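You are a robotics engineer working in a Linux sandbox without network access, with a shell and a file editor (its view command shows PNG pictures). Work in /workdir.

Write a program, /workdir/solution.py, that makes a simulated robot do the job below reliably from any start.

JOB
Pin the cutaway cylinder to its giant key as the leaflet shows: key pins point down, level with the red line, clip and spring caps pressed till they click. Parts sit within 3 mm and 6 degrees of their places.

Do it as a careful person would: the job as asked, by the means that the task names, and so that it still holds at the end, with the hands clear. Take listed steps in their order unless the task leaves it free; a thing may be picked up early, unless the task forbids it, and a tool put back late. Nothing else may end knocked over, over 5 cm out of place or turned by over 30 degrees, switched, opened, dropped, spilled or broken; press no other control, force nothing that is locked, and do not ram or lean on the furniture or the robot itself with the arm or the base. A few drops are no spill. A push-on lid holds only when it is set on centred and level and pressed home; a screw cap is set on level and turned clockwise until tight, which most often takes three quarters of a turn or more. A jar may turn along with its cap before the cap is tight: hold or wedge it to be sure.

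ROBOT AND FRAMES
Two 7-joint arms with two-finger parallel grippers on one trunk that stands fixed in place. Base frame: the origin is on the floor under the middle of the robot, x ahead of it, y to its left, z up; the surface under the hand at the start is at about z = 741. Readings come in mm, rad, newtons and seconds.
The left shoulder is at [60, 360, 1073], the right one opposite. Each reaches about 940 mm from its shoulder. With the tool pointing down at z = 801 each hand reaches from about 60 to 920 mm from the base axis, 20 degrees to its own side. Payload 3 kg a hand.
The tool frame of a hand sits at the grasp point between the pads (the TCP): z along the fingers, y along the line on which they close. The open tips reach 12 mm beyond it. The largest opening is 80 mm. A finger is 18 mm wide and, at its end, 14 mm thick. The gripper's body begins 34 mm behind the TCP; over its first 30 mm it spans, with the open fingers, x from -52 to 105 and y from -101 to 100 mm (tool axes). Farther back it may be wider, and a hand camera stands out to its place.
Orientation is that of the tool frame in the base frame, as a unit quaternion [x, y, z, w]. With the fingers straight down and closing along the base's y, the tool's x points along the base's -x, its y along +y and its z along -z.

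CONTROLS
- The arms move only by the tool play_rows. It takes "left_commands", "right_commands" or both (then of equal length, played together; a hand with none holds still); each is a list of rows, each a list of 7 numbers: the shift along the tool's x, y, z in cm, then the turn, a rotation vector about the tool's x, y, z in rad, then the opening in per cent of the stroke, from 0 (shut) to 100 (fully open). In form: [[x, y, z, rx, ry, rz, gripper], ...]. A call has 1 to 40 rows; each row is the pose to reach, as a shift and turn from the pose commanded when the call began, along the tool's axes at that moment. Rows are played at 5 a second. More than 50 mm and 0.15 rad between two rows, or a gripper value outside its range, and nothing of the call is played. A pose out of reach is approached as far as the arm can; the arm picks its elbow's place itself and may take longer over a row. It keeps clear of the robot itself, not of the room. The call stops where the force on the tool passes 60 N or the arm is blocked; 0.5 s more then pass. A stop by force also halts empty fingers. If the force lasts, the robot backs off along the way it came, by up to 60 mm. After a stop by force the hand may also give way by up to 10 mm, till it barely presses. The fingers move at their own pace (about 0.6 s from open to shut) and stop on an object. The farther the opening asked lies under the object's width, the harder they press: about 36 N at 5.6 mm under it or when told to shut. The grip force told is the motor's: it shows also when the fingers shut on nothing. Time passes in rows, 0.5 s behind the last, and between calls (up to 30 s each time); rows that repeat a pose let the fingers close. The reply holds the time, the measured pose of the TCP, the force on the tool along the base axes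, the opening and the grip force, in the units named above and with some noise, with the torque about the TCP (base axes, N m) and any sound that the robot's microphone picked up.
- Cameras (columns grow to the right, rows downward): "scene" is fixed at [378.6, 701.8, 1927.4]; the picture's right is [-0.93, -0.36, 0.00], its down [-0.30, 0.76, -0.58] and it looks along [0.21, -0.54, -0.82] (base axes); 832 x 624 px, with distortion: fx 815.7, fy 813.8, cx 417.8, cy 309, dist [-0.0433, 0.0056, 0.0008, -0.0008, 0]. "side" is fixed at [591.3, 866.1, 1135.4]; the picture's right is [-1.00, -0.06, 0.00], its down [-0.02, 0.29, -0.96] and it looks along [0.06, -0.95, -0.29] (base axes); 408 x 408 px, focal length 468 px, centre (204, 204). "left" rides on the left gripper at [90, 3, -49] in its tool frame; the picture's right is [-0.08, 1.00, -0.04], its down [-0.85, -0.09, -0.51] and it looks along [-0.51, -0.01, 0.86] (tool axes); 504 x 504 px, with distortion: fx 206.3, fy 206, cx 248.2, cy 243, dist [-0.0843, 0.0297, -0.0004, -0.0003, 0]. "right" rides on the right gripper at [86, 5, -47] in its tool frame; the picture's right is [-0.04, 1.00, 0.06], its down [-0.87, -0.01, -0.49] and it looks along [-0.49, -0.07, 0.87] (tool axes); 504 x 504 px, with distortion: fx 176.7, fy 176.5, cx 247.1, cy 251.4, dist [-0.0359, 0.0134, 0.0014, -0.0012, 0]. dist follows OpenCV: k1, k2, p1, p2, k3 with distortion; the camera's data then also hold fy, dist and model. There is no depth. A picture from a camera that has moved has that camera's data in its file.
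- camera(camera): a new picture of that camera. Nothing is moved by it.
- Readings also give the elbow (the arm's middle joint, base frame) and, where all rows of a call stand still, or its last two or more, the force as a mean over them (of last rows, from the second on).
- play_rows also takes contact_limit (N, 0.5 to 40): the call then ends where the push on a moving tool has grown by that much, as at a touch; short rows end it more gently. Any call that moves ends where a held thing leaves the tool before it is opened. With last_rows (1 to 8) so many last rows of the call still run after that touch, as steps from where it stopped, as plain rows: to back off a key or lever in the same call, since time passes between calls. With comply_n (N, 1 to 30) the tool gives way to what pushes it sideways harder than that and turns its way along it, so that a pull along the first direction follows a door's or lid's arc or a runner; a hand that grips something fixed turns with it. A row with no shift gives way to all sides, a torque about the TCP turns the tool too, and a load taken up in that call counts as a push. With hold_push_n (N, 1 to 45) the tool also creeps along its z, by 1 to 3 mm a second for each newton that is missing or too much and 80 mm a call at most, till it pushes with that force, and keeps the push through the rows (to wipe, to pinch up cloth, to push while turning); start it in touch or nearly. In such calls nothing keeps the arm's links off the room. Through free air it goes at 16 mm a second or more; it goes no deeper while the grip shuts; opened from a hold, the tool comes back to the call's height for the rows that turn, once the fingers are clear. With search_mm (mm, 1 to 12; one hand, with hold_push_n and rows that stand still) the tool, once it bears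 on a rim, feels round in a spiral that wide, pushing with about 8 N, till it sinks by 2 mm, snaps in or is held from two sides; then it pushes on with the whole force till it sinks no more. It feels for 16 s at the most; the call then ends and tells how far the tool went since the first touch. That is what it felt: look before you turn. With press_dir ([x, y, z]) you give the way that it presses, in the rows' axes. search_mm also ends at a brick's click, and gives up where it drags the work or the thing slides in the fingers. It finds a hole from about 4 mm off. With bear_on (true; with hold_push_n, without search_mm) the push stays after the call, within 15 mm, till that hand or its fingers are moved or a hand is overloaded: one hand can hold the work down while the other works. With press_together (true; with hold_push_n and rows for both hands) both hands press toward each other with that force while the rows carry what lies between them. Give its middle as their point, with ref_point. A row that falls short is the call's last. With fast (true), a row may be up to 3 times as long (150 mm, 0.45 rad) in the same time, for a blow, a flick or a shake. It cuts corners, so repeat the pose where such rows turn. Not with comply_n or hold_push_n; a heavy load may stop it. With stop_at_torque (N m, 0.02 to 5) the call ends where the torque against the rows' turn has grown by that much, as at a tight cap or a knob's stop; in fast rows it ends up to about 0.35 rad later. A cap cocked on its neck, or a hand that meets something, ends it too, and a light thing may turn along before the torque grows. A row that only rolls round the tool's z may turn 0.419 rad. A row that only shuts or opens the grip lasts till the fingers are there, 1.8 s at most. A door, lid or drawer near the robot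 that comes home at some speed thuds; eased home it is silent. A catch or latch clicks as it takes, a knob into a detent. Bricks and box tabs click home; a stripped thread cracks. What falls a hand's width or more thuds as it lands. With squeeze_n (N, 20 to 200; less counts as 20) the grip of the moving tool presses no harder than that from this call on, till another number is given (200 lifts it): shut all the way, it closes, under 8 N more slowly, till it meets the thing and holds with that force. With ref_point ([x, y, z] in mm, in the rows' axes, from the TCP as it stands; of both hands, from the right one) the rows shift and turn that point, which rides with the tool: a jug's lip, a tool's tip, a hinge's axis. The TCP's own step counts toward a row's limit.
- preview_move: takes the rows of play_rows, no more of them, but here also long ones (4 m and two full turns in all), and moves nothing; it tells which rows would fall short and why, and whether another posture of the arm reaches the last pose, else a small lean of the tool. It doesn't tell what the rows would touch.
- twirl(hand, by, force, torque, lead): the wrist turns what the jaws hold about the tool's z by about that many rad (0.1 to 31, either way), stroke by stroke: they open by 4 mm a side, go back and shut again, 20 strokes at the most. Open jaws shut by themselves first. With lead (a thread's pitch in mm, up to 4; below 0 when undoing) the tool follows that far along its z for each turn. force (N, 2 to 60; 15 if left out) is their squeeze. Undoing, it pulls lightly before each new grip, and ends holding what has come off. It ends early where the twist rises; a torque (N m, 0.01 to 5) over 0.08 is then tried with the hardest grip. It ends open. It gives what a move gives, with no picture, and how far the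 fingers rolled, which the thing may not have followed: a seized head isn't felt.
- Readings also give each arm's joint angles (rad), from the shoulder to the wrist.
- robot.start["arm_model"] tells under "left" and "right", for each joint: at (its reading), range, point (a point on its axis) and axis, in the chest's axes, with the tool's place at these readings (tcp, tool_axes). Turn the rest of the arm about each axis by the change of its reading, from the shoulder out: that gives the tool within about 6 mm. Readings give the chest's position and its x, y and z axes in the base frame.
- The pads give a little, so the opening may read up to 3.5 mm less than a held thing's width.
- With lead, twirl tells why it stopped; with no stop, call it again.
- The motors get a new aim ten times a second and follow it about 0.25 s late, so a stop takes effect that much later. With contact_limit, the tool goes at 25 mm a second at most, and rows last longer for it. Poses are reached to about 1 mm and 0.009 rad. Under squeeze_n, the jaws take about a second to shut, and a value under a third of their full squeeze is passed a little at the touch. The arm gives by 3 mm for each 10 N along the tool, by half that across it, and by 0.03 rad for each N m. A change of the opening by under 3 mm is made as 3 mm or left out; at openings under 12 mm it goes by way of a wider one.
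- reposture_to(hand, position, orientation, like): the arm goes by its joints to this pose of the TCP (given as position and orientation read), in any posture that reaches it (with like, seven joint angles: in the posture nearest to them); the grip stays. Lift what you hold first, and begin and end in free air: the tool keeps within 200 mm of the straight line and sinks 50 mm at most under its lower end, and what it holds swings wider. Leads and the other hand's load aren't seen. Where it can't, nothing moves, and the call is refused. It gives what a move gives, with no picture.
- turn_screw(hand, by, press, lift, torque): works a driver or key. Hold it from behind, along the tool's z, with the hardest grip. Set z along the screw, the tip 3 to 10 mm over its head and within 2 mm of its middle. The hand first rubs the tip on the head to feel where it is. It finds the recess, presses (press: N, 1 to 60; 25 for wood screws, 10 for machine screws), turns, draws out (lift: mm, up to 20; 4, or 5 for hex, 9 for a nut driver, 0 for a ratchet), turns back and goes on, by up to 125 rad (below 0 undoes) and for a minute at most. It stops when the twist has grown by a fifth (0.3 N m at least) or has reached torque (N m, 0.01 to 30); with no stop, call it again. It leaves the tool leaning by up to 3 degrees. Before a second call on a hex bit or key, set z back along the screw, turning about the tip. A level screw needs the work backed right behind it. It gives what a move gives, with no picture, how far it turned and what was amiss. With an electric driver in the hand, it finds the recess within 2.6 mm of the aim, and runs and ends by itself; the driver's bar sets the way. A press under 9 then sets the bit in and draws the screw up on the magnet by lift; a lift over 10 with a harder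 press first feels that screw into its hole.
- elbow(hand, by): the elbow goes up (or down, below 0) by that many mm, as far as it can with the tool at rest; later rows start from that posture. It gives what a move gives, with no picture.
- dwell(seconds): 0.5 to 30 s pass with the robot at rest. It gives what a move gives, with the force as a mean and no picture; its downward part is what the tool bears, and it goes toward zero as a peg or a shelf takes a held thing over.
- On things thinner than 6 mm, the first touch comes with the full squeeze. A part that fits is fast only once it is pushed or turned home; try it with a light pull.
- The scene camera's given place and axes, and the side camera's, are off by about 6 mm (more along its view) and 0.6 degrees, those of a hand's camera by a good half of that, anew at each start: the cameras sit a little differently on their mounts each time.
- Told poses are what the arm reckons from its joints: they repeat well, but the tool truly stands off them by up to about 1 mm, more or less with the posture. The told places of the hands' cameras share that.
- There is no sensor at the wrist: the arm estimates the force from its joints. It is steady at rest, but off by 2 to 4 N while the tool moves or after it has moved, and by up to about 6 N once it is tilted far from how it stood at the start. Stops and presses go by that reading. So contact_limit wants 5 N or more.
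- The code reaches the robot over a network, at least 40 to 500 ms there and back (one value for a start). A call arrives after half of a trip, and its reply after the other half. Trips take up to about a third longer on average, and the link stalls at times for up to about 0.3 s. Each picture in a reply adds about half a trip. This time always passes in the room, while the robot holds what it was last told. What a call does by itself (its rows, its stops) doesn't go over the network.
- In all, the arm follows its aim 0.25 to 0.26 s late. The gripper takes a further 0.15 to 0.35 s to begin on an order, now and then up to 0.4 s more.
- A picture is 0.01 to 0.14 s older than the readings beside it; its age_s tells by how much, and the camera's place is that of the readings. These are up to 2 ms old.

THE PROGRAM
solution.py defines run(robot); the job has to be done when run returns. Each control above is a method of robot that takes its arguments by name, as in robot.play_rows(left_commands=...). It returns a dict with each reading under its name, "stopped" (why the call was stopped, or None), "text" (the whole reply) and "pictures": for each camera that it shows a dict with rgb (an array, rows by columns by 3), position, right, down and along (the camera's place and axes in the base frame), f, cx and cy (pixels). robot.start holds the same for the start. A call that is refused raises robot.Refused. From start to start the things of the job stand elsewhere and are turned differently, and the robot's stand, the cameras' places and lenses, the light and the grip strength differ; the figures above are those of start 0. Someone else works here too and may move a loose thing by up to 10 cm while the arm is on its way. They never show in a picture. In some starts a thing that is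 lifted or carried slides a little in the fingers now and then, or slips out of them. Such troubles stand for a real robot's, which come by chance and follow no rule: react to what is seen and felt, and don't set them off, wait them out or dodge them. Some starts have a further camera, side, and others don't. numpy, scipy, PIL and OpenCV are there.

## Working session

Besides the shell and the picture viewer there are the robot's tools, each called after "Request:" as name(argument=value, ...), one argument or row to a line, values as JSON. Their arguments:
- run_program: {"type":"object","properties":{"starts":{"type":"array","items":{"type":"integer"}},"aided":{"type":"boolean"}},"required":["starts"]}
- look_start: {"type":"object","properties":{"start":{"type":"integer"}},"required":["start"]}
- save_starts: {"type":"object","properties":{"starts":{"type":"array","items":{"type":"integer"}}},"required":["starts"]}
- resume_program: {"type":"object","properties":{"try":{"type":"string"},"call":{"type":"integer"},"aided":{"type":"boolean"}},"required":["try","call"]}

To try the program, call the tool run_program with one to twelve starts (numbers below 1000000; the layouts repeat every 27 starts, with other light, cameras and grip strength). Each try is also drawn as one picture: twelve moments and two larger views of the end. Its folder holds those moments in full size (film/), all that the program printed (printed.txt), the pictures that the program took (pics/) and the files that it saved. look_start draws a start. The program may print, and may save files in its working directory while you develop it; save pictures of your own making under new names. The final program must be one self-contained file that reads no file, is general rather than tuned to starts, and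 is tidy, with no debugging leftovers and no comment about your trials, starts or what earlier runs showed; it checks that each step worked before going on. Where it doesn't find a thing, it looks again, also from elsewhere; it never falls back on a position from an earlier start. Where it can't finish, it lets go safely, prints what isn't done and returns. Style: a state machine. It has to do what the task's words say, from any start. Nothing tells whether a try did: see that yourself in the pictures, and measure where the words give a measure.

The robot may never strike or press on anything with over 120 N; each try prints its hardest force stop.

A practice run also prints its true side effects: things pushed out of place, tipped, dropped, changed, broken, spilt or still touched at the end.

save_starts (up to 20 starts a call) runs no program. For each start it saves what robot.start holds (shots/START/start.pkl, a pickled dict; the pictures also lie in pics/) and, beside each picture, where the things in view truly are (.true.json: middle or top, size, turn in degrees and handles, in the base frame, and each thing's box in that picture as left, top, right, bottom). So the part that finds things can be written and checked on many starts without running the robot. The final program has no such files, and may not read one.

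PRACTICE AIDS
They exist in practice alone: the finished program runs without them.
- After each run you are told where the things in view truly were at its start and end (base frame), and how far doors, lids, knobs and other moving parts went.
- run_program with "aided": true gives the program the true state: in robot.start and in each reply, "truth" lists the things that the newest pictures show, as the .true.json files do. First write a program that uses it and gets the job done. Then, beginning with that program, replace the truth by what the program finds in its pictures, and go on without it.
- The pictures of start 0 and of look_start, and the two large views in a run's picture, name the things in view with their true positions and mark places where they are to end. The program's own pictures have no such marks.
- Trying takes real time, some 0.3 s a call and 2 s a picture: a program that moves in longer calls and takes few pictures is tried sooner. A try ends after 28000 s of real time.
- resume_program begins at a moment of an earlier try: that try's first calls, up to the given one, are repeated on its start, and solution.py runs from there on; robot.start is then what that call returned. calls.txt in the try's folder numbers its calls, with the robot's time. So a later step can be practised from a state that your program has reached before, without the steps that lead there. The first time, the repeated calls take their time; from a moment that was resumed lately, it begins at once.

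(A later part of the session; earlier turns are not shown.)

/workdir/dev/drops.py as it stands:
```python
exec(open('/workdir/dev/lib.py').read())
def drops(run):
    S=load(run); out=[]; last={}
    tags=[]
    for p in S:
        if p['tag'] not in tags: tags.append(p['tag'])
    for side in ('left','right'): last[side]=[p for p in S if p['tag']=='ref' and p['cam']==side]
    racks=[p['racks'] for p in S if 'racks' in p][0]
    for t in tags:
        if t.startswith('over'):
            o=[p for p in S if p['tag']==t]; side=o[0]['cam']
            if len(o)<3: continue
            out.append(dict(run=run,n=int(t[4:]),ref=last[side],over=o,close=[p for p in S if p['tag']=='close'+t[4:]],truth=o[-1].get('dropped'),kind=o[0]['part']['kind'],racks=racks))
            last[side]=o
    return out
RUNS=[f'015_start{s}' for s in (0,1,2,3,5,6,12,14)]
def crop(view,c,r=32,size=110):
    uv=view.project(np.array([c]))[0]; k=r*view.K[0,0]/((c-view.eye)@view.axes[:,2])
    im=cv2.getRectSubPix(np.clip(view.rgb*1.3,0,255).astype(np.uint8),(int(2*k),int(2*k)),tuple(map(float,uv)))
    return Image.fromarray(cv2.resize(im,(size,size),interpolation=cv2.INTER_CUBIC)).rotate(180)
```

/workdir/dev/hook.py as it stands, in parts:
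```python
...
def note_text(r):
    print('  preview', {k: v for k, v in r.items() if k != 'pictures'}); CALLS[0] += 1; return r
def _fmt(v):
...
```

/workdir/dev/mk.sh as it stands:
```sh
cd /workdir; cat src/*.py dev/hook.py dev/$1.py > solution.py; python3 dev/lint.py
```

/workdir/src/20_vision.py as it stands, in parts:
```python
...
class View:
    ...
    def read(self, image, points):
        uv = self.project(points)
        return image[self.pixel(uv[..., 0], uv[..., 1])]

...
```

```bash
cd /workdir && sed -n 1,290p src/50_parts.py
```

```text
# ---------------------------------------------------------------- the parts

# body is the part with its axes turned as the fingers will hold it.
Grip = namedtuple("Grip", "p R opening widths body merit", defaults=[0.0])
Find = namedtuple("Find", "score arm body")


class Part:
    """A part of the kit. Its methods named in STATES are the steps of its fitting; each tells whether it worked."""

    def __init__(self, bench, kind, name, arm, body):
        self.bench, self.kind, self.name, self.arm, self.body = bench, kind, name, arm, body
        self.first = body.moved()
        self.grip = self.held = None
        self.misses, self.done = [], False

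    @property
    def H(self):
        return self.bench.housing[self.arm]

    @property
    def watcher(self):
        return self.bench.other(self.arm)

    def relief(self, arm, leaflet):
        """What stands round the part; the leaflet is behind the racks, and no nearer than x = leaflet."""
        others = [part.body for part in self.bench.parts if part is not self]
        return Relief(self.bench.housing[arm], [*self.bench.fixtures, *others], max(leaflet, 138))

    def seek(self):
        """Looks closely where the part last was, then wherever the table's pictures have changed."""
        finds, last = [], self.body.placed(self.body.shape.core).mean(0)
        changes = [self.bench.changes(arm, self) for arm in (self.arm, self.watcher)]
        for place, clearness in itertools.chain([(last, 0.5)], *changes):
            find = self.inspect(place)
            missed = sum(np.linalg.norm(grip.body.p - find.body.p) < 4 for grip in self.misses)
            finds.append(find._replace(score=find.score + 0.2 * (clearness - 0.5) - 0.05 * missed))
            note("inspect", (self.H.local(place), clearness, find.score, self.H.local(find.body.at(*self.middle)), find.body.R[:, 2] @ self.H.R))
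            if finds[-1].score > 0.52:
                break
        best = max(finds, key=lambda find: find.score)
        _, self.arm, self.body = best
        return best.score > 0.33

    def inspect(self, place):
        """Looks at the place from three sides with the nearer hand, and fits the part there."""
        bench = self.bench
        x, y, _ = self.H.local(place)
        arm = self.arm if y * self.arm.sign > -70 else self.watcher
        bench.park(bench.other(arm))
        relief, poses, views = self.relief(arm, x + 15), [], []
        outward = np.cross(unit((place - arm.shoulder) * [1, 1, 0]), Z)
        for heading in range(-150, 61, 30):
            for lean in range(0, 31, 6):
                R = turn(outward, lean) @ attitude(arm.sign * heading, 0)
                p = place + R @ [-25, 0, -50]
                p = p + Z * max(0, 15 - relief.room(arm.bulk(p, R, 80)).min())
                if arm.can_reach(p, R):
                    sight = np.linspace(place + 4 * Z, p + R @ [88, 4, -48], 40)[3:]
                    poses.append((relief.room(sight).min() > 0, p, R))
                    break
        poses = [pose for pose in poses if pose[0]] or poses
        for i in sorted({0, len(poses) // 2, len(poses) - 1} if poses else ()):
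            with suppress(Blocked):
                arm.opening = 80
                bench.travel(arm, *poses[i][1:])
                views.append(bench.look(arm))
        body = self.body.moved()
        return Find(recognise(views, body, self.kind, place, relief) if len(views) > 1 else 0.0, arm, body)

    def choose_grip(self, grips):
        """Takes the best grip that the arm can get to, shunning those that have failed."""
        def merit(grip):
            return grip.merit - 3 * sum(np.linalg.norm(rotvec(grip.R.T @ miss.R)) < 0.3
                                        and np.linalg.norm(grip.p - miss.p) < 15 for miss in self.misses)

        grips = sorted(grips, key=merit, reverse=True)
        while grips:
            self.grip = grip = grips[0]
            note("grip", (len(grips), self.H.local(grip.p), self.arm.heading(grip.R) - self.H.yaw, np.degrees(np.arcsin(-grip.R[2, 0])), grip.opening, grip.merit))
            if self.arm.can_follow(*self.bench.way(self.arm, grip.p, grip.R)):
                return True
            grips = [other for other in grips if np.linalg.norm(rotvec(other.R.T @ grip.R)) > 0.04]
        return False

    def plan(self):
        """Chooses a grip from which the part can go straight to its place."""
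        arm, grips = self.arm, []
        relief = self.relief(arm, self.H.local(self.body.p)[0] + 15)
        for body, p, R, lean, least_contact in self.holds():
            if R[2, 2] > -0.63 or not arm.can_reach(p, R):
                continue
            for spare, margin in ((11, 4), (6, 0)):
                opening = self.thickness + spare
                raised = p + Z * max(0, 0.3 - relief.room(arm.bulk(p, R, opening + margin)).min())
                line = (body.placed(np.outer(np.arange(*self.grip_length, 0.25), Z)) - raised) @ R
                contact = 0.25 * np.sum((abs(line[:, 0]) < FINGER_HALF) & (line[:, 2] < FINGER_TIP))
                if contact >= least_contact:
                    merit = contact + margin / 2 - 0.12 * lean - 0.01 * abs(arm.heading(R) - self.H.yaw)
                    grips.append(Grip(raised, R, opening, (self.thickness,) * 2, body, merit))
        return self.choose_grip(grips)

    def gather(self):
        """Takes hold of the part in whatever way there is room for, to lay it down in the open."""
        arm, body, grips = self.arm, self.body, []
        middle, axis = body.at(*self.middle), body.R[:, 2]
        relief, skin = self.relief(arm, self.H.local(middle)[0] + 15), body.placed(body.shape.skin(1)) - middle
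        for heading, ahead in itertools.product(bearing(axis) + np.arange(0, 360, 15), (0, -4, 4)):
            forward, side, _ = turn(Z, heading).T
            band = skin[abs(skin @ forward - ahead) < FINGER_HALF + 1]
            low, high = (band @ side).min(), (band @ side).max()
            touch = middle[2] + min(band[abs(band @ side - end) < 1, 2].mean() for end in (low, high))
            skew = np.interp(np.degrees(np.arcsin(min(abs(axis @ side), 1))), (0, 30, 45, 75, 90), (0, 1.2, 3, 3, 1.2))
            tip = middle + ahead * forward + (low + high) / 2 * side - 8 * Z
            for lean, spare in itertools.product((-50, -40, -28, -15, 0, 12, 20, 26), (14, 8)):
                R, opening = attitude(heading, lean), min(high - low + spare, 80)
                p = tip - R @ [FINGER_HALF * np.clip(lean / 30, -1, 1), 0, FINGER_TIP]
                if arm.can_reach(p, R):
                    p = p + Z * max(0, 0.3 - relief.room(arm.bulk(p, R, opening)).min())
                    depth = touch - (p + low_corner(R))[2]
                    if depth > 1.5:
                        merit = min(depth, 5) - skew - abs(lean) * (0.03 + 0.01 * abs(ahead)) - 0.2 * abs(ahead) + spare / 6
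                        grips.append(Grip(p, R, opening, (2 * PIN_R, opening - 4), body, merit))
        return self.choose_grip(grips) and self.pick()

    def close_on(self):
        """Comes down on the part and grips it; backs off open if the fingers don't find it."""
        arm, (p, R, opening, widths, self.body, _) = self.arm, self.grip
        self.misses.append(self.grip)
        arm.opening = opening
        self.bench.travel(arm, p + 25 * Z, R)
        arm.settle(p + 25 * Z, 0.8)
        if arm.move(p, step=4, contact_limit=12):
            arm.settle(p, 0.5, [Z])
            if arm.grip(*np.multiply(widths, self.body.scale)):
                self.held = Body(self.body.shape, (self.body.p - arm.p) @ R * [1, 0, 1], R.T @ self.body.R,
                                 self.body.scale, arm.side)
                self.misses.pop()
                return True
            arm.set_opening(opening)
        arm.move(p + 45 * Z, step=10)
        return False

    def pick(self):
        if not self.close_on():
            return False
        self.arm.move(self.grip.p + 36 * Z, step=7, rest=0)
        return True

    def lay_down(self):
        """Lays the part on the free table before the cylinder, turned so that its top can be gripped."""
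        arm, H = self.arm, self.H
        axis = arm.aim_R @ self.held.R[:, 2]
        heading = arm.heading(turn(Z, -arm.sign * 165 - bearing(axis)) @ arm.aim_R)
        lean = np.degrees(np.arcsin(-arm.aim_R[2, 0]))
        if axis[2] < -0.75:
            lean = -45 if lean > -15 else 20
        R = attitude(arm.sign * np.clip(arm.sign * heading, -200, 60), lean)
        p = H.at(-150, arm.sign * 20) - low_corner(R)
        self.bench.park(self.watcher)
        self.bench.travel(arm, p + 60 * Z, R, self.held)
        arm.move(p, step=4, contact_limit=7)
        self.body = self.body.moved(arm.p + R @ self.held.p, R @ self.held.R)
        arm.set_opening(arm.width + 6)
        arm.set_opening(arm.width + 10)
        arm.move(arm.aim + 45 * Z, step=8)
        return True

    def gauge(self, place, yaw, lean):
        """Measures with both cameras how the part sits in the fingers, where it may have slid.

        Gives the cylinder as these pictures show it, or None if they don't show the part.
        """
        placed = [part.body for part in self.bench.parts if part is not self]
        across = np.round(abs(self.held.R[1]))
        freedom = (*(1.5 - 1.4 * across), *(0.05 + 2 * across))
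        for aside in ((0, 0, 0), (-15, -20 * self.arm.sign, 15)):
            views = [self.bench.look_from(self.watcher, np.add(place, aside), yaw, lean), self.bench.look(self.arm)]
            views[0].slack = 1.5
            slid, fits = self.held.moved(), []
            search(views, slid, grid(*(span(9 - 9 * a, 1) for a in across)),
                   [turn(across, a) for a in span(15, 1.5)], [self.H])
            for held in (self.held.moved(), slid):
                fits.append((held, self.H.moved()))
                fit(views, {held: freedom, fits[-1][1]: (0.4, 0.4, 0.4, 0, 0, 0.1)}, placed)
            held, H = fits[int(slid.support > fits[0][0].support + 0.1)]
            note("gauge", (fits[0][0].support, slid.support, self.H.local(H.p), self.held.local(held.p), np.degrees(rotvec(self.held.R.T @ held.R))))
            if held.support > 0.33:
                self.held = held
                return H
        return None

    def review(self):
        """Tells whether the part left the fingers right over its place, so that it may be in."""
        return np.linalg.norm((self.arm.p + self.arm.R @ self.held.p - self.seat())[:2]) < 6

    def push_home(self, top, R):
        """Presses with the shut fingertips till the part clicks; top is where its top belongs."""
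        arm, home = self.arm, top - low_corner(R)
        arm.opening = 0
        for _ in range(2):
            arm.move((np.r_[home[:2], arm.aim[2]], R), home + 14 * Z, step=15, rest=2)
            arm.move(home + 5 * Z, step=3, contact_limit=10)
            for _ in range(6):
                arm.move(arm.aim - 7 * Z + arm.force * [0.15, 0.15, 0], step=1, rest=2, touching=True)
                if (arm.clicked and arm.force[2] > 12) or arm.force[2] > 46 or arm.p[2] < home[2] - 4:
                    break
            proud = note("proud", (arm.p[2] - home[2], arm.force))[0]
            arm.move(home + 25 * Z, step=10)
            if arm.clicked and abs(proud) < 2.8:
                return True
        return False

    def press(self):
        return True


class Clip(Part):
    HOME = (111, 220, 30.6)
    thickness, middle, grip_length = 2 * CLIP_TAB, (0, 0, 0), (CLIP_TOP - 14, CLIP_TOP)

    def __init__(self, bench):
        H = bench.housing[bench.left]
        super().__init__(bench, "clip", "clip", bench.left, Body(clip_shape(), H.p + H.R @ self.HOME, H.R, H.scale))
        self.holder = Body(holder_shape(), self.body.p, H.R, H.scale)
        bench.fixtures.append(self.holder)

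    @property
    def by_faces(self):
        return abs(self.held.R[1, 1]) > 0.7

    def seat(self):
        return self.H.at(0, GROOVE_Y, AXIS)

    def locate(self):
        self.bench.park(self.watcher)
        clip, poses = self.body, (((80, 190, 125), 10, 20), ((80, 255, 115), -50, 30))
        views = [self.bench.look_from(self.arm, *pose) for pose in poses]
        score = search(views, clip, grid(span(10, 1), span(10, 1), span(4, 1)), others=[self.holder])
        fit(views, {clip: (3, 3, 3, 0.3, 2, 0.3)}, [self.holder])
        note("clip", (score, clip.support, self.H.local(clip.p)))
        if score < 0.35 or clip.support < 0.4:
            return False
        self.holder.p = self.first.p = clip.p
        R = attitude(clip.yaw, 30)
        self.grip = Grip(clip.at(-8.2, 0, 22.0) - R @ FAR_CORNER, R, 24, (5.2, 5.2), clip)
        return True

    def holds(self):
        """Grips across the tab's edges, with the fingers no farther through than its face."""
        for half_turn, lean in itertools.product((0, 180), range(21, 48, 2)):
            body = self.body.moved(R=self.body.R @ turn(Z, half_turn))
            R = body.R @ attitude(-90, lean)
            if self.arm is self.bench.left and abs(R[2, 1]) < 0.2:
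                yield body, body.at(0, -3.4, CLIP_TOP - 7) - R @ FAR_CORNER, R, lean, 1.0

    def pose(self, y, height, yaw=0):
        R = turn(Z, yaw) @ self.H.R @ self.held.R.T
        return self.H.at(0, y, AXIS + height) - R @ self.held.p, R

    def align(self):
        self.bench.travel(self.arm, *self.pose(GROOVE_Y, 112, -60 if self.by_faces else 30), self.held)
        seen = self.gauge((-120, GROOVE_Y - 65, 135), 30, 33)
        self.bench.park(self.watcher)
        return seen is not None

    def insert(self):
        arm = self.arm
        arm.clicked = False
        p, R = self.pose(GROOVE_Y, 0)
        if self.by_faces:
            # The inner finger has to pass in front of the cylinder's cut face.
            overlap = self.H.local(p + R @ FAR_CORNER)[0] - CUT_X + 1.5
            self.held.p = self.held.p + max(0, overlap) * self.held.R @ X
        arm.move(self.pose(GROOVE_Y + 5, 112), self.pose(GROOVE_Y + 4, 70), step=15)
        for aside in (0.2, 0.9, -0.5, 1.6, -1.2, 2.3, -1.9):
            if not arm.move(self.pose(GROOVE_Y + 3, 50), self.pose(GROOVE_Y + aside, 46), step=5, contact_limit=10):
                continue
            arm.settle(self.pose(GROOVE_Y + aside, 46)[0], axes=[Y])
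            arm.move(self.pose(GROOVE_Y + aside, 22), step=3, contact_limit=6)
            if note("clip height", arm.p[2] - p[2]) < 32:
                arm.set_opening(arm.width + 12)
                arm.move(arm.aim - 40 * arm.R @ Z)
                return True
        arm.move(self.pose(GROOVE_Y + 5, 112), step=10)
        return False

    def press(self):
```

```bash
cd /workdir && sed -n 291,530p src/50_parts.py
```

```text
        R = attitude(self.H.yaw - 90, 15)
        home = self.H.at(0, END + 1.2, AXIS + CLIP_TOP) - R @ FAR_CORNER
        self.body = self.body.moved(self.seat(), self.H.R)
        self.arm.opening = 0
        self.arm.move((home + 42 * Z + 15 * self.H.R @ Y, R))
        return self.push_home(home + low_corner(R), R)

    def check(self):
        self.arm.move(self.arm.aim + 25 * self.H.R @ Y)
        view = self.bench.look_from(self.arm, (-15, 135, 125), -75, 22)
        fit([view], {self.body: (1, 0.1, 1, 0, 5, 0)}, [self.H])
        note("clip seat", (self.body.support, self.H.local(self.body.p), np.degrees(rotvec(self.H.R.T @ self.body.R))))
        return self.body.support > 0.35


class Key(Part):
    HOME = (-80, -314, 35.6)

    def __init__(self, bench):
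        H = bench.housing[bench.right]
        super().__init__(bench, "key", "key", bench.right, Body(key_shape(), H.p + H.R @ self.HOME, H.R, H.scale))
        self.cradle = Body(cradle_shape(), self.body.p, H.R, H.scale)
        bench.fixtures.append(self.cradle)
        self.cuts = None

    def seat(self):
        return self.H.at(0, -END, KEYWAY_Z)

    def measure(self, views, freedom):
        """Fits the key near its supposed pose, and reads from its cuts which pin goes where."""
        key, others = self.body, [self.cradle, self.H]
        score = search(views, key, grid(span(10, 1), span(10, 1), span(4, 1)), others=others)
        fit(views, {key: (3, 3, 3, *freedom)}, others)
        note("key", (score, key.support, self.H.local(key.p), np.degrees(rotvec(self.H.R.T @ key.R))))
        if score < 0.3 or key.support < 0.45:
            return False
        if self.cuts is None:
            near = grid([0], span(1, 0.5), span(1, 0.5))
            scores = {cuts: matches(views, Body(key_shape(cuts, outline=False), key.p, key.R, key.scale), near).max()
                      for cuts in itertools.permutations(KEY_PINS)}
            self.cuts = max(scores, key=scores.get)
            note("cuts", (self.cuts, sorted(scores.values())[-2:]))
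            key.shape = key_shape(self.cuts)
        return True

    def locate(self):
        self.bench.park(self.watcher)
        poses = ((-75, -250, 130), 0, 8), ((-130, -250, 80), 0, 38), ((-90, -320, 110), 15, 15)
        if not self.measure([self.bench.look_from(self.arm, *pose) for pose in poses], (1, 0.3, 0.5)):
            return False
        self.cradle.p = self.first.p = self.body.p
        return self.plan()

    def seek(self):
        """Looks for the key standing in its cradle, on the table or in the keyway."""
        H, finds = self.H, []
        self.bench.park(self.watcher)
        self.bench.rise(self.arm)
        poses = ((-40, -230, 160), 0, 8), ((-110, -230, 120), 0, 30), ((-20, -320, 140), 60, 20)
        views = [self.bench.look_from(self.arm, *pose) for pose in poses]
        for (height, pitch), yaw in itertools.product(((self.HOME[2], 0), (25, -4), (KEYWAY_Z, 0)), span(16, 2)):
            key = self.body.moved(H.at(-40, -240, height), H.R @ turn(Z, yaw) @ turn(X, pitch))
            shifts = grid(span(120, 2.5), span(160, 4), [0]) @ H.R.T @ key.R
            finds.append(Find(search(views, key, shifts, blur=1.6, most=70), self.arm, key))
        self.body = max(finds, key=lambda find: find.score).body
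        return self.measure(views, (3, 1, 2))

    def plan(self):
        key = self.body
        self.grip = Grip(key.at(0, -35, 4), attitude(key.yaw + 90, 30 + np.degrees(key.R[2, 1])), 30, (5, 5), key)
        return True

    def pick(self):
        if not self.close_on():
            return False
        if not self.entered():
            self.arm.move(self.grip.p + (self.H.at(z=72) - self.body.p) * Z, step=7)
        return True

    def pose(self, depth, aside=0.0, up=0.0):
        R = self.H.R @ self.held.R.T
        return self.H.at(aside, depth - END - KEY_TIP, KEYWAY_Z + up) - R @ self.held.p, R

    def offset(self):
        """How far the key is aside of the keyway, into it, and above it."""
        return (self.arm.p - self.pose(0)[0]) @ self.H.R / self.H.scale

    def entered(self):
        aside, depth, up = self.offset()
        return depth > 5 and np.hypot(aside, up) < 10

    def align(self):
        if self.entered():
            return True
        aside, depth, _ = self.offset()
        self.arm.move(self.pose(min(depth, -14), aside, 22), self.pose(-14, 0, 22), self.pose(-14, 0, 5), step=20)
        seen = self.gauge((-105, -100, 115), -22, 32)
        self.bench.park(self.watcher)
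        return seen is not None

    def insert(self):
        arm = self.arm
        for aside in (0, 0.7, -0.7, 1.4, -1.4, 2.1, -2.1, 2.8, -2.8):
            if not self.entered():
                arm.move(self.pose(-4, aside), step=4)
                arm.settle(self.pose(-4, aside)[0], axes=(X, Z))
                arm.move(self.pose(9, aside), step=1.5, contact_limit=7)
        if not self.entered():
            return False
        for depth, limit in ((max(self.offset()[1], 70), 12), (KEY_TIP + 6, 12), (KEY_TIP + 6, 25), (KEY_TIP + 8, 40)):
            arm.move(self.pose(depth), step=5, contact_limit=limit)
            if note("key depth", self.offset()[1]) > KEY_TIP - 1.8:
                arm.set_opening(24)
                arm.move(arm.aim - 60 * arm.R @ Z, step=15)
                return True
        arm.move(self.pose(-14), step=8)
        return False

    def check(self):
        view = self.bench.look_from(self.arm, (-60, -100, 135), 10, 25)
        self.body = key = self.body.moved(self.seat(), self.H.R)
        search([view], key, grid([0], np.arange(-12, 2, 0.5), span(1, 0.5)), others=[self.H])
        fit([view], {key: (0.1, 2, 1, 1, 0, 0)}, [self.H])
        note("key seat", (key.support, key.local(self.seat())))
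        return key.support > 0.3 and key.local(self.seat())[1] < 2.5


class Pin(Part):
    """A key pin or a driver pin."""

    FEELERS = ((0, 0), (-1, 0), (0, -1), (0, 1), (1, 0), (-1, 1), (1, -1), (1, 1), (-1, -1), (-2, 0), (2, 0))
    thickness, finger_gap = 2 * PIN_R, 1.5

    def __init__(self, bench, kind, arm, body, rack):
        name = {"cap": "spring cap", "driver": "driver pin"}.get(kind, f"{kind} key pin")
        super().__init__(bench, kind, name, arm, body)
        self.rack, self.length, self.point = rack, LENGTH[kind], PIN_POINT * (kind in KEY_PINS)
        shank = CAP_HEAD if kind == "cap" else self.length - self.point
        self.middle, self.grip_length = (0, 0, -shank / 2), (-shank, -0.5)
        self.bore = self.mouth = None

    def seat(self):
        return self.H.at(0, self.bore, SHEAR + self.length * (self.kind == "driver"))

    def locate(self):
        self.bench.park(self.watcher)
        if not self.plan():
            return False
        self.arm.opening = 50
        self.bench.travel(self.arm, self.grip.p + 55 * Z, self.grip.R)
        near = grid(span(2, 0.5), span(2, 0.5), [0])
        return note("there", matches([self.bench.look(self.arm)], self.body, near, [self.rack]).max()) > 0.3

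    def holds(self):
        """Grips across the top end, with every lean to the pin at which the hand reaches the bore."""
        arm, body = self.arm, self.body
        axis, upright = body.R[:, 2], body.R[2, 2] > 0.98
        if upright:
            yaws = (0, 13, -13, 35, 50, 60, 70, 90, -35, -60)
            bodies = [body.moved(R=turn(Z, self.H.yaw - arm.sign * yaw)) for yaw in yaws]
        else:
            side = unit(np.cross(Z, axis) + 1e-6 * Y)
            bodies = [body.moved(R=np.c_[np.cross(y, axis), y, axis]) for y in (side, -side)]
            if self.kind == "driver":
                bodies += [b.moved(b.at(z=-self.length), b.R @ turn(Y, 180)) for b in bodies]
        for body, lean in itertools.product(bodies, range(3, 48, 2)):
            if arm.can_reach(self.H.at(0, self.bore, TOP + 12), attitude(self.H.yaw - arm.sign * 60, lean - 3)):
                depth = min(self.length - self.point - 11, 14, -self.grip_length[0]) + lean / 15
                p = body.p - body.R[:, 2] * (depth + low_corner(attitude(0, lean))[2])
                yield body, p, body.R @ attitude(0, lean), lean, 1.0 if upright else 4.0

    def pose(self, height, aside=(0, 0)):
        """The hand's pose that holds the part upright with its lower end this high over the bore."""
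        steep = self.held.R[2, 2] < -0.8
        upright = turn(Z, self.H.yaw - self.arm.sign * (60 if steep else 52))
        R = upright @ self.held.R.T
        return self.mouth + upright @ [*aside, height] - R @ self.held.at(z=-self.length), R

    def watching(self):
        return (-104, self.bore - self.arm.sign * 60, 125), self.arm.sign * 30, 35

    def align(self):
        self.mouth = self.H.at(0, self.bore, TOP)
        self.bench.travel(self.arm, *self.pose(18), self.held)
        seen = self.gauge(*self.watching())
        if seen:
            self.mouth = seen.at(0, self.bore, TOP)
        return seen is not None and self.held.R[2, 2] < -0.55

    def insert(self):
        arm = self.arm
        arm.clicked = False
        level, R = self.pose(0)
        deepest = self.mouth[2] + self.finger_gap - (level + low_corner(R))[2]
        entry = max(-5 - self.point, deepest)
        for aside in self.FEELERS:
            arm.move(self.pose(2, aside), step=5)
            arm.settle(self.pose(2, aside)[0])
            arm.move(self.pose(entry, aside), step=1.5, contact_limit=10)
            if note("entry", (aside, (arm.p - level) @ R @ self.held.R))[1][2] < entry + 2.2:
                arm.move(self.pose(deepest, aside), step=4, contact_limit=12)
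                note("deep", (arm.p[2] - level[2], deepest))
                self.body = self.body.moved(self.mouth + 14 * Z, self.H.R)
                arm.set_opening(arm.width + 7)
                arm.move(arm.aim + 30 * Z, step=10)
                return True
        return False

    def check(self):
        """In the bore's slot, the pin's colour has to end at the height where its top belongs."""
        top = self.bench.housing[self.watcher].placed(self.H.local(self.seat()) / self.H.scale)
        below, above = (top + grid([-6], span(1.5, 1.5), side * np.arange(2.5, 7)) @ self.H.R.T for side in (-1, 1))
        place, yaw, lean = self.watching()
        for back in (0, 25):
            views = [self.bench.look_from(self.watcher, place - back * X, yaw, lean)]
            if note("colour", off_colour(views, above, self.kind) - off_colour(views, below, self.kind)) > 0.03:
                self.body = self.body.moved(self.seat(), self.H.R)
                return True
        return False


class Cap(Pin):
    thickness, finger_gap = 2 * CAP_R, 5.5

    def seat(self):
        return self.H.at(0, self.bore, TOP + CAP_HEAD)

    def press(self):
        for lean in range(5, 40):
            R = attitude(self.H.yaw - self.arm.sign * 60, lean)
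            if self.arm.can_reach(self.seat() - low_corner(R) - 30 * Z, R):
                break
        return self.push_home(self.seat(), R)

    def check(self):
        self.body = self.body.moved(self.seat(), self.H.R)
        view = self.bench.look_from(self.watcher, *self.watching())
        return note("cap seat", matches([view], self.body, grid(*[span(2.5, 0.5)] * 3), [self.H]).max()) > 0.15
```

```bash
cd /workdir && cat > dev/ed.py <<'E'
def sub(f,a,b):
    s=open(f).read(); assert s.count(a)==1,(f,a,s.count(a)); open(f,'w').write(s.replace(a,b))
def cut(f,a,b,new):
    s=open(f).read(); assert s.count(a)==1,(f,a,s.count(a)); i=s.index(a); j=s.index(b,i+1) if b else len(s); open(f,'w').write(s[:i]+new+s[j:])
HEAD,SH,VI,AR,BE,PA,JO='src/00_head.py','src/10_shapes.py','src/20_vision.py','src/30_arm.py','src/40_bench.py','src/50_parts.py','src/60_job.py'
E
python3 - <<'E'
exec(open('dev/ed.py').read())
sub(PA,"merit = contact + margin / 2 - 0.12 * lean","merit = min(contact, 10) + margin / 2 - 0.12 * lean")
sub('dev/hook.py',"print('  preview', {k: v for k, v in r.items() if k != 'pictures'})","print('  preview', r['text'].split('\\n')[0][:150])")
E
cat dev/t6.py; cat dev/brief.sh dev/odd.sh dev/stats.py; sh dev/mk.sh full
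```

```text
exec(open('/workdir/dev/drops.py').read())
note=lambda l,v:v
Arm.can_follow=lambda self,*w:True
def bench_for(st):
    class Rb: start=pickle.load(open(f'/workdir/shots/{st}/start.pkl','rb'))
    b=Bench(Rb); T=truth(st); key=[t for t in T if t['name']=='giant key'][0]
    sc=key['size'][0]/199.6; R=turn(Z,key['yaw']+90); o=np.array(key['centre'])-R@[-80,-314+44*sc,35.6*sc]
    for a in b.arms.values(): b.housing[a]=Body(housing_shape(),o,R,sc)
    rng=np.random.default_rng(st); kinds=rng.permutation([*KEY_PINS,*['driver','cap']*5]).reshape(3,5)
    for (side,x,y,h),row in zip(RACKS,kinds):
        rack=Body(rack_shape(h),o+R@[x,y,h*sc],R,sc); b.fixtures.append(rack)
        for i,k in enumerate(row):
            b.parts.append((Cap if k=='cap' else Pin)(b,k,b.arms[side],Body(pin_shape(k),rack.at(0,(i-2)*RACK_PITCH,RACK_FLOOR-h+LENGTH[k]),R,sc),rack))
    c,k=Clip(b),Key(b); b.parts+=[c,k]
    for q in (c,k): q.body=q.body.moved(q.seat())
    return b
def desc(q): g=q.grip; return f"{q.arm.heading(g.R)-q.H.yaw:.0f}/{np.degrees(np.arcsin(-g.R[2,0])):.0f}"
if __name__=='__main__':
  for st in range(27):
    b=bench_for(st); o=[]; t=time.time()
    for q in b.parts[:15]:
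        q.bore=-50*q.arm.sign
        o.append(desc(q)+f"/{(q.body.p-q.grip.p-low_corner(q.grip.R))[2]:.0f}"+'*'*(q.grip.opening<q.thickness+8) if q.plan() else 'NONE')
    print(st,int(b.housing[b.left].p[0]),' '.join(o))
  print(time.time()-t)
grep -v '^  ' $1/log.txt | grep -Ev "${2:-^$}" | cut -c1-170 | awk '{printf "%s%s", ($1=="====="?"\n":" | "), $0}' | cut -c1-700 | head -40; echo
for d in "$@"; do echo "## $d"; grep -E '^(=====|ODD|FAILED|SLIPPED|BLOCKED|REFUSED|STATE|DROP|inspect|Not done|All done|entry)' $d/log.txt | grep -v '^entry 0 0' | awk '$1=="====="{h=$0;next}{if(h!="" && $1!="All"){print h;h=""};print "  " $0}' | cut -c1-175 | head -${N:-12}; done
import sys,re,numpy as np,collections
np.set_printoptions(precision=2,suppress=True,linewidth=200)
D=collections.defaultdict(list)
for d in sys.argv[1:]:
    h=''
    for l in open(d+'/log.txt'):
        if l.startswith('====='): h=l[6:].strip()
        m=re.match(r'([a-z ]+?) [\[\-\d]',l)
        if m and not l.startswith(' '):
            v=[float(x) for x in re.findall(r'-?\d+\.?\d*',l)]; k=m.group(1)
            if k.startswith(('rack ','cuts')): k=k[:4]+'*'
            if k in('gauge','there','colour','proud'): k+=' '+('keypin' if 'key pin' in h else h.split()[0])
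            D[k].append(v)
            if k.startswith('gauge') and (v[0]<.5 or max(map(abs,v[5:8]))>3 or max(map(abs,v[8:11]))>3.6): print(d[5:],h,l.strip())
for k,v in D.items():
    try:
        v=np.array(v); print(k,len(v),'min',v.min(0),'mean',v.mean(0),'max',v.max(0)) if v.shape[1]<6 else print(k,len(v),'mean',v.mean(0),'sd',v.std(0))
    except Exception as e: print(k,'ragged')
```

```bash
cd /workdir && timeout 500 python3 dev/t6.py 2>&1 | cut -c1-220
```

```text
0 744 0/3/13 0/3/9 0/3/14 0/3/12 -13/3/9 35/3/14 -35/3/12 -35/3/12 0/3/12 0/3/12 0/9/12 0/9/5 0/9/5 0/9/12 0/9/12
1 774 0/19/14 0/19/13 -35/19/9 0/19/13 0/19/13 -50/19/15 35/19/12 0/19/13 -13/19/11 0/19/12 0/9/15 0/9/5 0/9/5 0/9/12 0/9/15
2 746 0/9/9 -35/9/9 0/9/12 -35/9/9 0/9/15 35/9/10 0/9/12 0/9/12 -35/9/12 0/9/12 0/3/5 0/3/13 0/3/14 -13/13/12 0/3/12
3 781 0/19/9 13/19/9 0/19/13 0/19/15 0/19/9 -70/19/11 0/19/13 0/19/14 0/19/15 -35/19/12 0/15/12 0/15/12 0/15/5 0/15/15 0/15/12
4 749 0/3/12 0/3/13 0/3/12 0/3/9 0/3/14 35/3/12 -35/3/12 0/3/12 -35/3/12 0/3/12 0/17/15 0/17/14 -13/17/5 0/17/5 0/17/13
5 774 0/17/9 0/17/15 0/17/9 0/17/14 0/17/13 -50/17/12 0/17/13 0/17/15 0/17/15 -13/17/13 0/11/12 0/11/8 0/11/5 0/11/5 0/11/12
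6 769 0/17/13 0/17/13 0/17/13 -35/17/8 0/17/13 35/17/13 -13/17/14 0/17/12 -35/17/12 0/17/15 0/7/8 0/7/5 0/7/5 0/7/12 0/7/12
7 754 0/3/14 0/3/12 0/3/12 0/3/12 0/3/13 35/3/12 0/3/9 -35/3/12 0/3/14 -35/3/12 0/13/12 0/13/15 0/13/5 0/13/5 0/13/5
8 752 -35/3/9 0/3/14 0/3/12 -13/3/9 0/3/9 35/3/12 0/3/13 -35/3/12 0/3/12 0/3/12 0/17/5 0/17/13 0/17/5 0/17/15 0/17/15
9 747 -13/3/9 0/3/9 0/3/14 0/3/12 0/3/12 35/3/12 0/3/12 0/3/14 -35/3/12 0/3/12 0/17/13 0/17/5 0/17/15 0/17/8 0/17/12
10 752 0/13/14 -35/13/9 0/13/12 -35/13/9 0/13/15 -50/13/12 0/13/15 0/13/15 -35/13/12 0/13/12 0/3/5 0/3/12 0/3/8 0/3/5 0/3/12
11 773 0/11/15 0/11/12 0/11/12 -35/11/9 0/11/14 -50/11/12 -35/11/12 -35/11/12 0/11/15 -35/11/12 0/17/15 0/17/13 0/17/5 0/17/9 0/17/13
12 767 0/23/16 -13/23/13 0/23/15 -35/23/9 0/23/13 -60/23/12 -60/23/12 -70/23/12 0/29/11 -35/23/12 0/3/14 0/3/14 0/3/12 0/3/12 0/3/12
13 752 0/9/12 0/9/14 0/9/15 0/9/9 0/9/10 35/9/13 -35/9/12 -35/9/12 13/9/12 0/9/15 0/5/12 0/5/12 0/5/5 0/5/5 0/5/12
14 747 0/11/12 -35/11/9 0/11/12 -35/11/9 0/11/9 -50/11/15 -35/11/13 0/11/15 -35/11/12 0/11/10 0/3/12 0/3/12 0/3/13 0/3/14 0/3/5
15 751 0/5/12 0/5/14 0/5/10 0/5/12 -35/5/9 -60/5/12 -35/5/12 0/5/12 0/5/14 0/5/12 35/9/12 0/9/15 0/9/5 0/9/5 0/9/13
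16 772 0/21/13 0/21/13 0/21/11 13/21/9 0/21/15 -50/21/13 -60/21/12 -60/21/12 0/21/13 -35/21/12 0/7/14 0/7/5 0/7/12 0/7/12 0/7/14
17 772 0/19/13 0/19/13 -35/19/9 0/19/15 -13/19/9 -50/19/12 0/19/13 0/19/14 13/19/11 0/19/13 0/9/12 0/9/15 0/9/5 0/9/5 0/9/15
18 773 0/15/15 -35/15/9 0/15/12 -13/15/9 0/15/9 -50/15/10 0/15/12 0/15/12 13/15/12 0/15/15 0/13/5 0/13/12 0/13/5 0/13/12 0/13/15
19 767 -35/21/13 0/21/15 -35/21/8 0/21/13 -13/21/8 -50/21/15 -60/21/12 -50/21/11 0/21/13 -35/21/12 0/5/12 35/5/12 0/5/14 -13/11/5 0/5/12
20 772 0/9/12 -35/9/9 0/9/12 -35/9/9 0/9/15 -50/9/12 -13/9/10 -35/9/12 0/9/12 0/9/15 0/19/15 0/19/12 0/19/5 0/19/5 0/19/13
21 748 0/5/14 -35/5/12 -35/5/9 0/5/9 0/5/10 -60/5/13 0/5/12 -35/5/12 0/5/12 -35/5/12 0/7/12 0/7/12 0/7/14 0/7/12 0/7/14
22 758 0/15/15 0/15/9 -35/15/9 0/15/12 0/15/12 -50/15/14 -35/15/12 0/15/12 0/15/15 0/15/12 0/3/12 0/3/12 0/3/8 0/3/14 0/3/5
23 751 0/15/15 0/15/12 -13/15/8 13/15/8 0/15/12 -50/15/12 0/15/12 -35/15/12 0/15/15 0/15/12 0/3/5 0/3/12 0/3/8 35/15/12 0/3/14
24 759 0/15/10 0/15/14 0/15/12 13/15/12 0/15/15 -50/15/12 35/15/12 0/15/15 0/15/15 -13/15/12 0/5/5 0/5/5 0/5/5 0/5/12 0/5/12
25 743 -0/3/12 -35/3/9 -0/3/14 -35/3/9 -0/3/12 35/3/12 -0/3/9 -0/3/14 -0/3/13 -0/3/12 -0/17/5 -0/17/13 -0/17/13 13/17/13 -0/17/15
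26 747 -35/3/9 0/3/12 0/3/12 0/3/12 0/3/12 35/3/14 0/3/12 0/3/12 0/3/9 0/3/14 0/13/12 0/13/5 0/13/13 0/13/5 0/13/15
2.3903815746307373
```

Request:
run_program(
  starts=[108,109,110,111],
)

```text
start 108: the program ran to its end; ended at 971 s after 568 calls; force stops 0; side effects: none; picture: runs/017_start108/film.png
truly, at the start (base frame, mm): giant key middle [660.0, -253.0, 776.0], turned -91.0 degrees; red key pin middle [693.0, 307.0, 758.0], turned -91.0 degrees; driver pin middle [826.0, -216.0, 756.0], turned -91.0 degrees; green key pin middle [694.0, 351.0, 763.0], turned -91.0 degrees; driver pin middle [775.0, 175.0, 756.0], turned -91.0 degrees; blue key pin middle [777.0, 262.0, 760.0], turned -91.0 degrees; driver pin middle [827.0, -173.0, 756.0], turned -91.0 degrees; purple key pin middle [692.0, 264.0, 765.0], turned -91.0 degrees; driver pin middle [776.0, 218.0, 756.0], turned -91.0 degrees; yellow key pin middle [824.0, -303.0, 762.0], turned -91.0 degrees; driver pin middle [825.0, -260.0, 756.0], turned -91.0 degrees; spring cap middle [690.0, 177.0, 761.0], turned -91.0 degrees; spring cap middle [779.0, 349.0, 761.0], turned -91.0 degrees; spring cap middle [778.0, 305.0, 761.0], turned -91.0 degrees; spring cap middle [691.0, 220.0, 761.0], turned -91.0 degrees; spring cap middle [823.0, -347.0, 761.0], turned -91.0 degrees
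truly, at the end (base frame, mm): giant key middle [746.0, -19.0, 789.0], turned -91.0 degrees; red key pin middle [747.0, 63.0, 813.0], turned -148.0 degrees; driver pin middle [746.0, -10.0, 837.0], turned -40.0 degrees; green key pin middle [748.0, 39.0, 807.0], turned -149.0 degrees; driver pin middle [748.0, 64.0, 837.0], turned 158.0 degrees; blue key pin middle [746.0, 14.0, 811.0], turned -150.0 degrees; driver pin middle [746.0, 14.0, 837.0], turned -32.0 degrees; purple key pin middle [746.0, -10.0, 805.0], turned -145.0 degrees; driver pin middle [748.0, 39.0, 837.0], turned -150.0 degrees; yellow key pin middle [746.0, -35.0, 809.0], turned -38.0 degrees; driver pin middle [745.0, -36.0, 837.0], turned -35.0 degrees; spring cap middle [748.0, 64.0, 866.0], turned -151.0 degrees; spring cap middle [746.0, -10.0, 866.0], turned -147.0 degrees; spring cap middle [747.0, 14.0, 866.0], turned -144.0 degrees; spring cap middle [747.0, 39.0, 866.0], turned -148.0 degrees; spring cap middle [746.0, -35.0, 866.0], turned -34.0 degrees

start 109: the program ran to its end; ended at 1010 s after 511 calls; force stops 0; side effects: none; picture: runs/017_start109/film.png
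truly, at the start (base frame, mm): giant key middle [671.0, -296.0, 773.0], turned -95.0 degrees; red key pin middle [733.0, 173.0, 754.0], turned -95.0 degrees; driver pin middle [745.0, 307.0, 752.0], turned -95.0 degrees; green key pin middle [729.0, 128.0, 760.0], turned -95.0 degrees; driver pin middle [830.0, 300.0, 752.0], turned -95.0 degrees; blue key pin middle [826.0, 255.0, 756.0], turned -95.0 degrees; driver pin middle [822.0, 210.0, 752.0], turned -95.0 degrees; purple key pin middle [737.0, 218.0, 762.0], turned -95.0 degrees; driver pin middle [843.0, -223.0, 752.0], turned -95.0 degrees; yellow key pin middle [818.0, 165.0, 758.0], turned -95.0 degrees; driver pin middle [814.0, 120.0, 752.0], turned -95.0 degrees; spring cap middle [741.0, 263.0, 758.0], turned -95.0 degrees; spring cap middle [839.0, -268.0, 758.0], turned -95.0 degrees; spring cap middle [835.0, -313.0, 758.0], turned -95.0 degrees; spring cap middle [831.0, -358.0, 758.0], turned -95.0 degrees; spring cap middle [827.0, -403.0, 758.0], turned -95.0 degrees
truly, at the end (base frame, mm): giant key middle [772.0, -69.0, 786.0], turned -95.0 degrees; red key pin middle [779.0, 16.0, 811.0], turned -161.0 degrees; driver pin middle [779.0, 16.0, 836.0], turned -122.0 degrees; green key pin middle [777.0, -9.0, 805.0], turned -146.0 degrees; driver pin middle [772.0, -60.0, 836.0], turned -174.0 degrees; blue key pin middle [775.0, -35.0, 809.0], turned -153.0 degrees; driver pin middle [774.0, -35.0, 836.0], turned -154.0 degrees; purple key pin middle [773.0, -60.0, 803.0], turned -155.0 degrees; driver pin middle [771.0, -86.0, 836.0], turned -40.0 degrees; yellow key pin middle [771.0, -85.0, 807.0], turned -155.0 degrees; driver pin middle [776.0, -9.0, 836.0], turned -91.0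 degrees; spring cap middle [779.0, 16.0, 866.0], turned -155.0 degrees; spring cap middle [777.0, -9.0, 866.0], turned -36.0 degrees; spring cap middle [775.0, -35.0, 866.0], turned -36.0 degrees; spring cap middle [773.0, -60.0, 866.0], turned -35.0 degrees; spring cap middle [770.0, -85.0, 866.0], turned -45.0 degrees

start 110: the program ran to its end; ended at 1075 s after 528 calls; force stops 0; side effects: none; picture: runs/017_start110/film.png
truly, at the start (base frame, mm): giant key middle [657.0, -284.0, 777.0], turned -92.0 degrees; red key pin middle [776.0, 143.0, 759.0], turned -92.0 degrees; driver pin middle [782.0, 315.0, 757.0], turned -92.0 degrees; green key pin middle [820.0, -336.0, 764.0], turned -92.0 degrees; driver pin middle [821.0, -293.0, 757.0], turned -92.0 degrees; blue key pin middle [779.0, 229.0, 761.0], turned -92.0 degrees; driver pin middle [818.0, -379.0, 757.0], turned -92.0 degrees; purple key pin middle [691.0, 146.0, 766.0], turned -92.0 degrees; driver pin middle [696.0, 275.0, 757.0], turned -92.0 degrees; yellow key pin middle [824.0, -207.0, 762.0], turned -92.0 degrees; driver pin middle [693.0, 189.0, 757.0], turned -92.0 degrees; spring cap middle [823.0, -250.0, 762.0], turned -92.0 degrees; spring cap middle [778.0, 186.0, 762.0], turned -92.0 degrees; spring cap middle [697.0, 318.0, 762.0], turned -92.0 degrees; spring cap middle [694.0, 232.0, 762.0], turned -92.0 degrees; spring cap middle [781.0, 272.0, 762.0], turned -92.0 degrees
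truly, at the end (base frame, mm): giant key middle [745.0, -51.0, 790.0], turned -92.0 degrees; red key pin middle [747.0, 30.0, 813.0], turned 171.0 degrees; driver pin middle [745.0, -18.0, 837.0], turned -119.0 degrees; green key pin middle [746.0, 6.0, 807.0], turned -36.0 degrees; driver pin middle [745.0, -42.0, 837.0], turned -36.0 degrees; blue key pin middle [746.0, -18.0, 811.0], turned -151.0 degrees; driver pin middle [744.0, -67.0, 837.0], turned -40.0 degrees; purple key pin middle [744.0, -42.0, 806.0], turned -151.0 degrees; driver pin middle [746.0, 7.0, 837.0], turned -125.0 degrees; yellow key pin middle [744.0, -67.0, 809.0], turned -55.0 degrees; driver pin middle [747.0, 30.0, 837.0], turned -121.0 degrees; spring cap middle [744.0, -67.0, 866.0], turned -31.0 degrees; spring cap middle [746.0, -18.0, 866.0], turned -175.0 degrees; spring cap middle [747.0, 6.0, 866.0], turned -152.0 degrees; spring cap middle [748.0, 31.0, 866.0], turned -152.0 degrees; spring cap middle [745.0, -42.0, 866.0], turned -152.0 degrees

start 111: the program ran to its end; ended at 2129 s after 769 calls; force stops 0; side effects: none; picture: runs/017_start111/film.png
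truly, at the start (base frame, mm): giant key middle [683.0, -277.0, 774.0], turned -94.0 degrees; red key pin middle [741.0, 326.0, 755.0], turned -94.0 degrees; driver pin middle [826.0, 320.0, 754.0], turned -94.0 degrees; green key pin middle [841.0, -379.0, 761.0], turned -94.0 degrees; driver pin middle [818.0, 188.0, 754.0], turned -94.0 degrees; blue key pin middle [815.0, 144.0, 757.0], turned -94.0 degrees; driver pin middle [821.0, 232.0, 754.0], turned -94.0 degrees; purple key pin middle [730.0, 149.0, 763.0], turned -94.0 degrees; driver pin middle [733.0, 193.0, 754.0], turned -94.0 degrees; yellow key pin middle [844.0, -335.0, 759.0], turned -94.0 degrees; driver pin middle [823.0, 276.0, 754.0], turned -94.0 degrees; spring cap middle [853.0, -203.0, 759.0], turned -94.0 degrees; spring cap middle [850.0, -247.0, 759.0], turned -94.0 degrees; spring cap middle [847.0, -291.0, 759.0], turned -94.0 degrees; spring cap middle [736.0, 238.0, 759.0], turned -94.0 degrees; spring cap middle [739.0, 282.0, 759.0], turned -94.0 degrees
truly, at the end (base frame, mm): giant key middle [778.0, -47.0, 787.0], turned -94.0 degrees; red key pin middle [783.0, 36.0, 811.0], turned -142.0 degrees; driver pin middle [826.0, 320.0, 754.0], turned -94.0 degrees; green key pin middle [781.0, 11.0, 805.0], turned -36.0 degrees; driver pin middle [782.0, 12.0, 836.0], turned -149.0 degrees; blue key pin middle [779.0, -14.0, 809.0], turned -101.0 degrees; driver pin middle [779.0, -14.0, 836.0], turned -135.0 degrees; purple key pin middle [778.0, -39.0, 803.0], turned -149.0 degrees; driver pin middle [783.0, 36.0, 836.0], turned -128.0 degrees; yellow key pin middle [775.0, -64.0, 807.0], turned -38.0 degrees; driver pin middle [908.0, 291.0, 745.0], turned 124.0 degrees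; spring cap middle [853.0, -203.0, 759.0], turned -94.0 degrees; spring cap middle [850.0, -247.0, 759.0], turned -94.0 degrees; spring cap middle [847.0, -291.0, 759.0], turned -94.0 degrees; spring cap middle [736.0, 238.0, 759.0], turned -94.0 degrees; spring cap middle [739.0, 282.0, 759.0], turned -94.0 degrees
```

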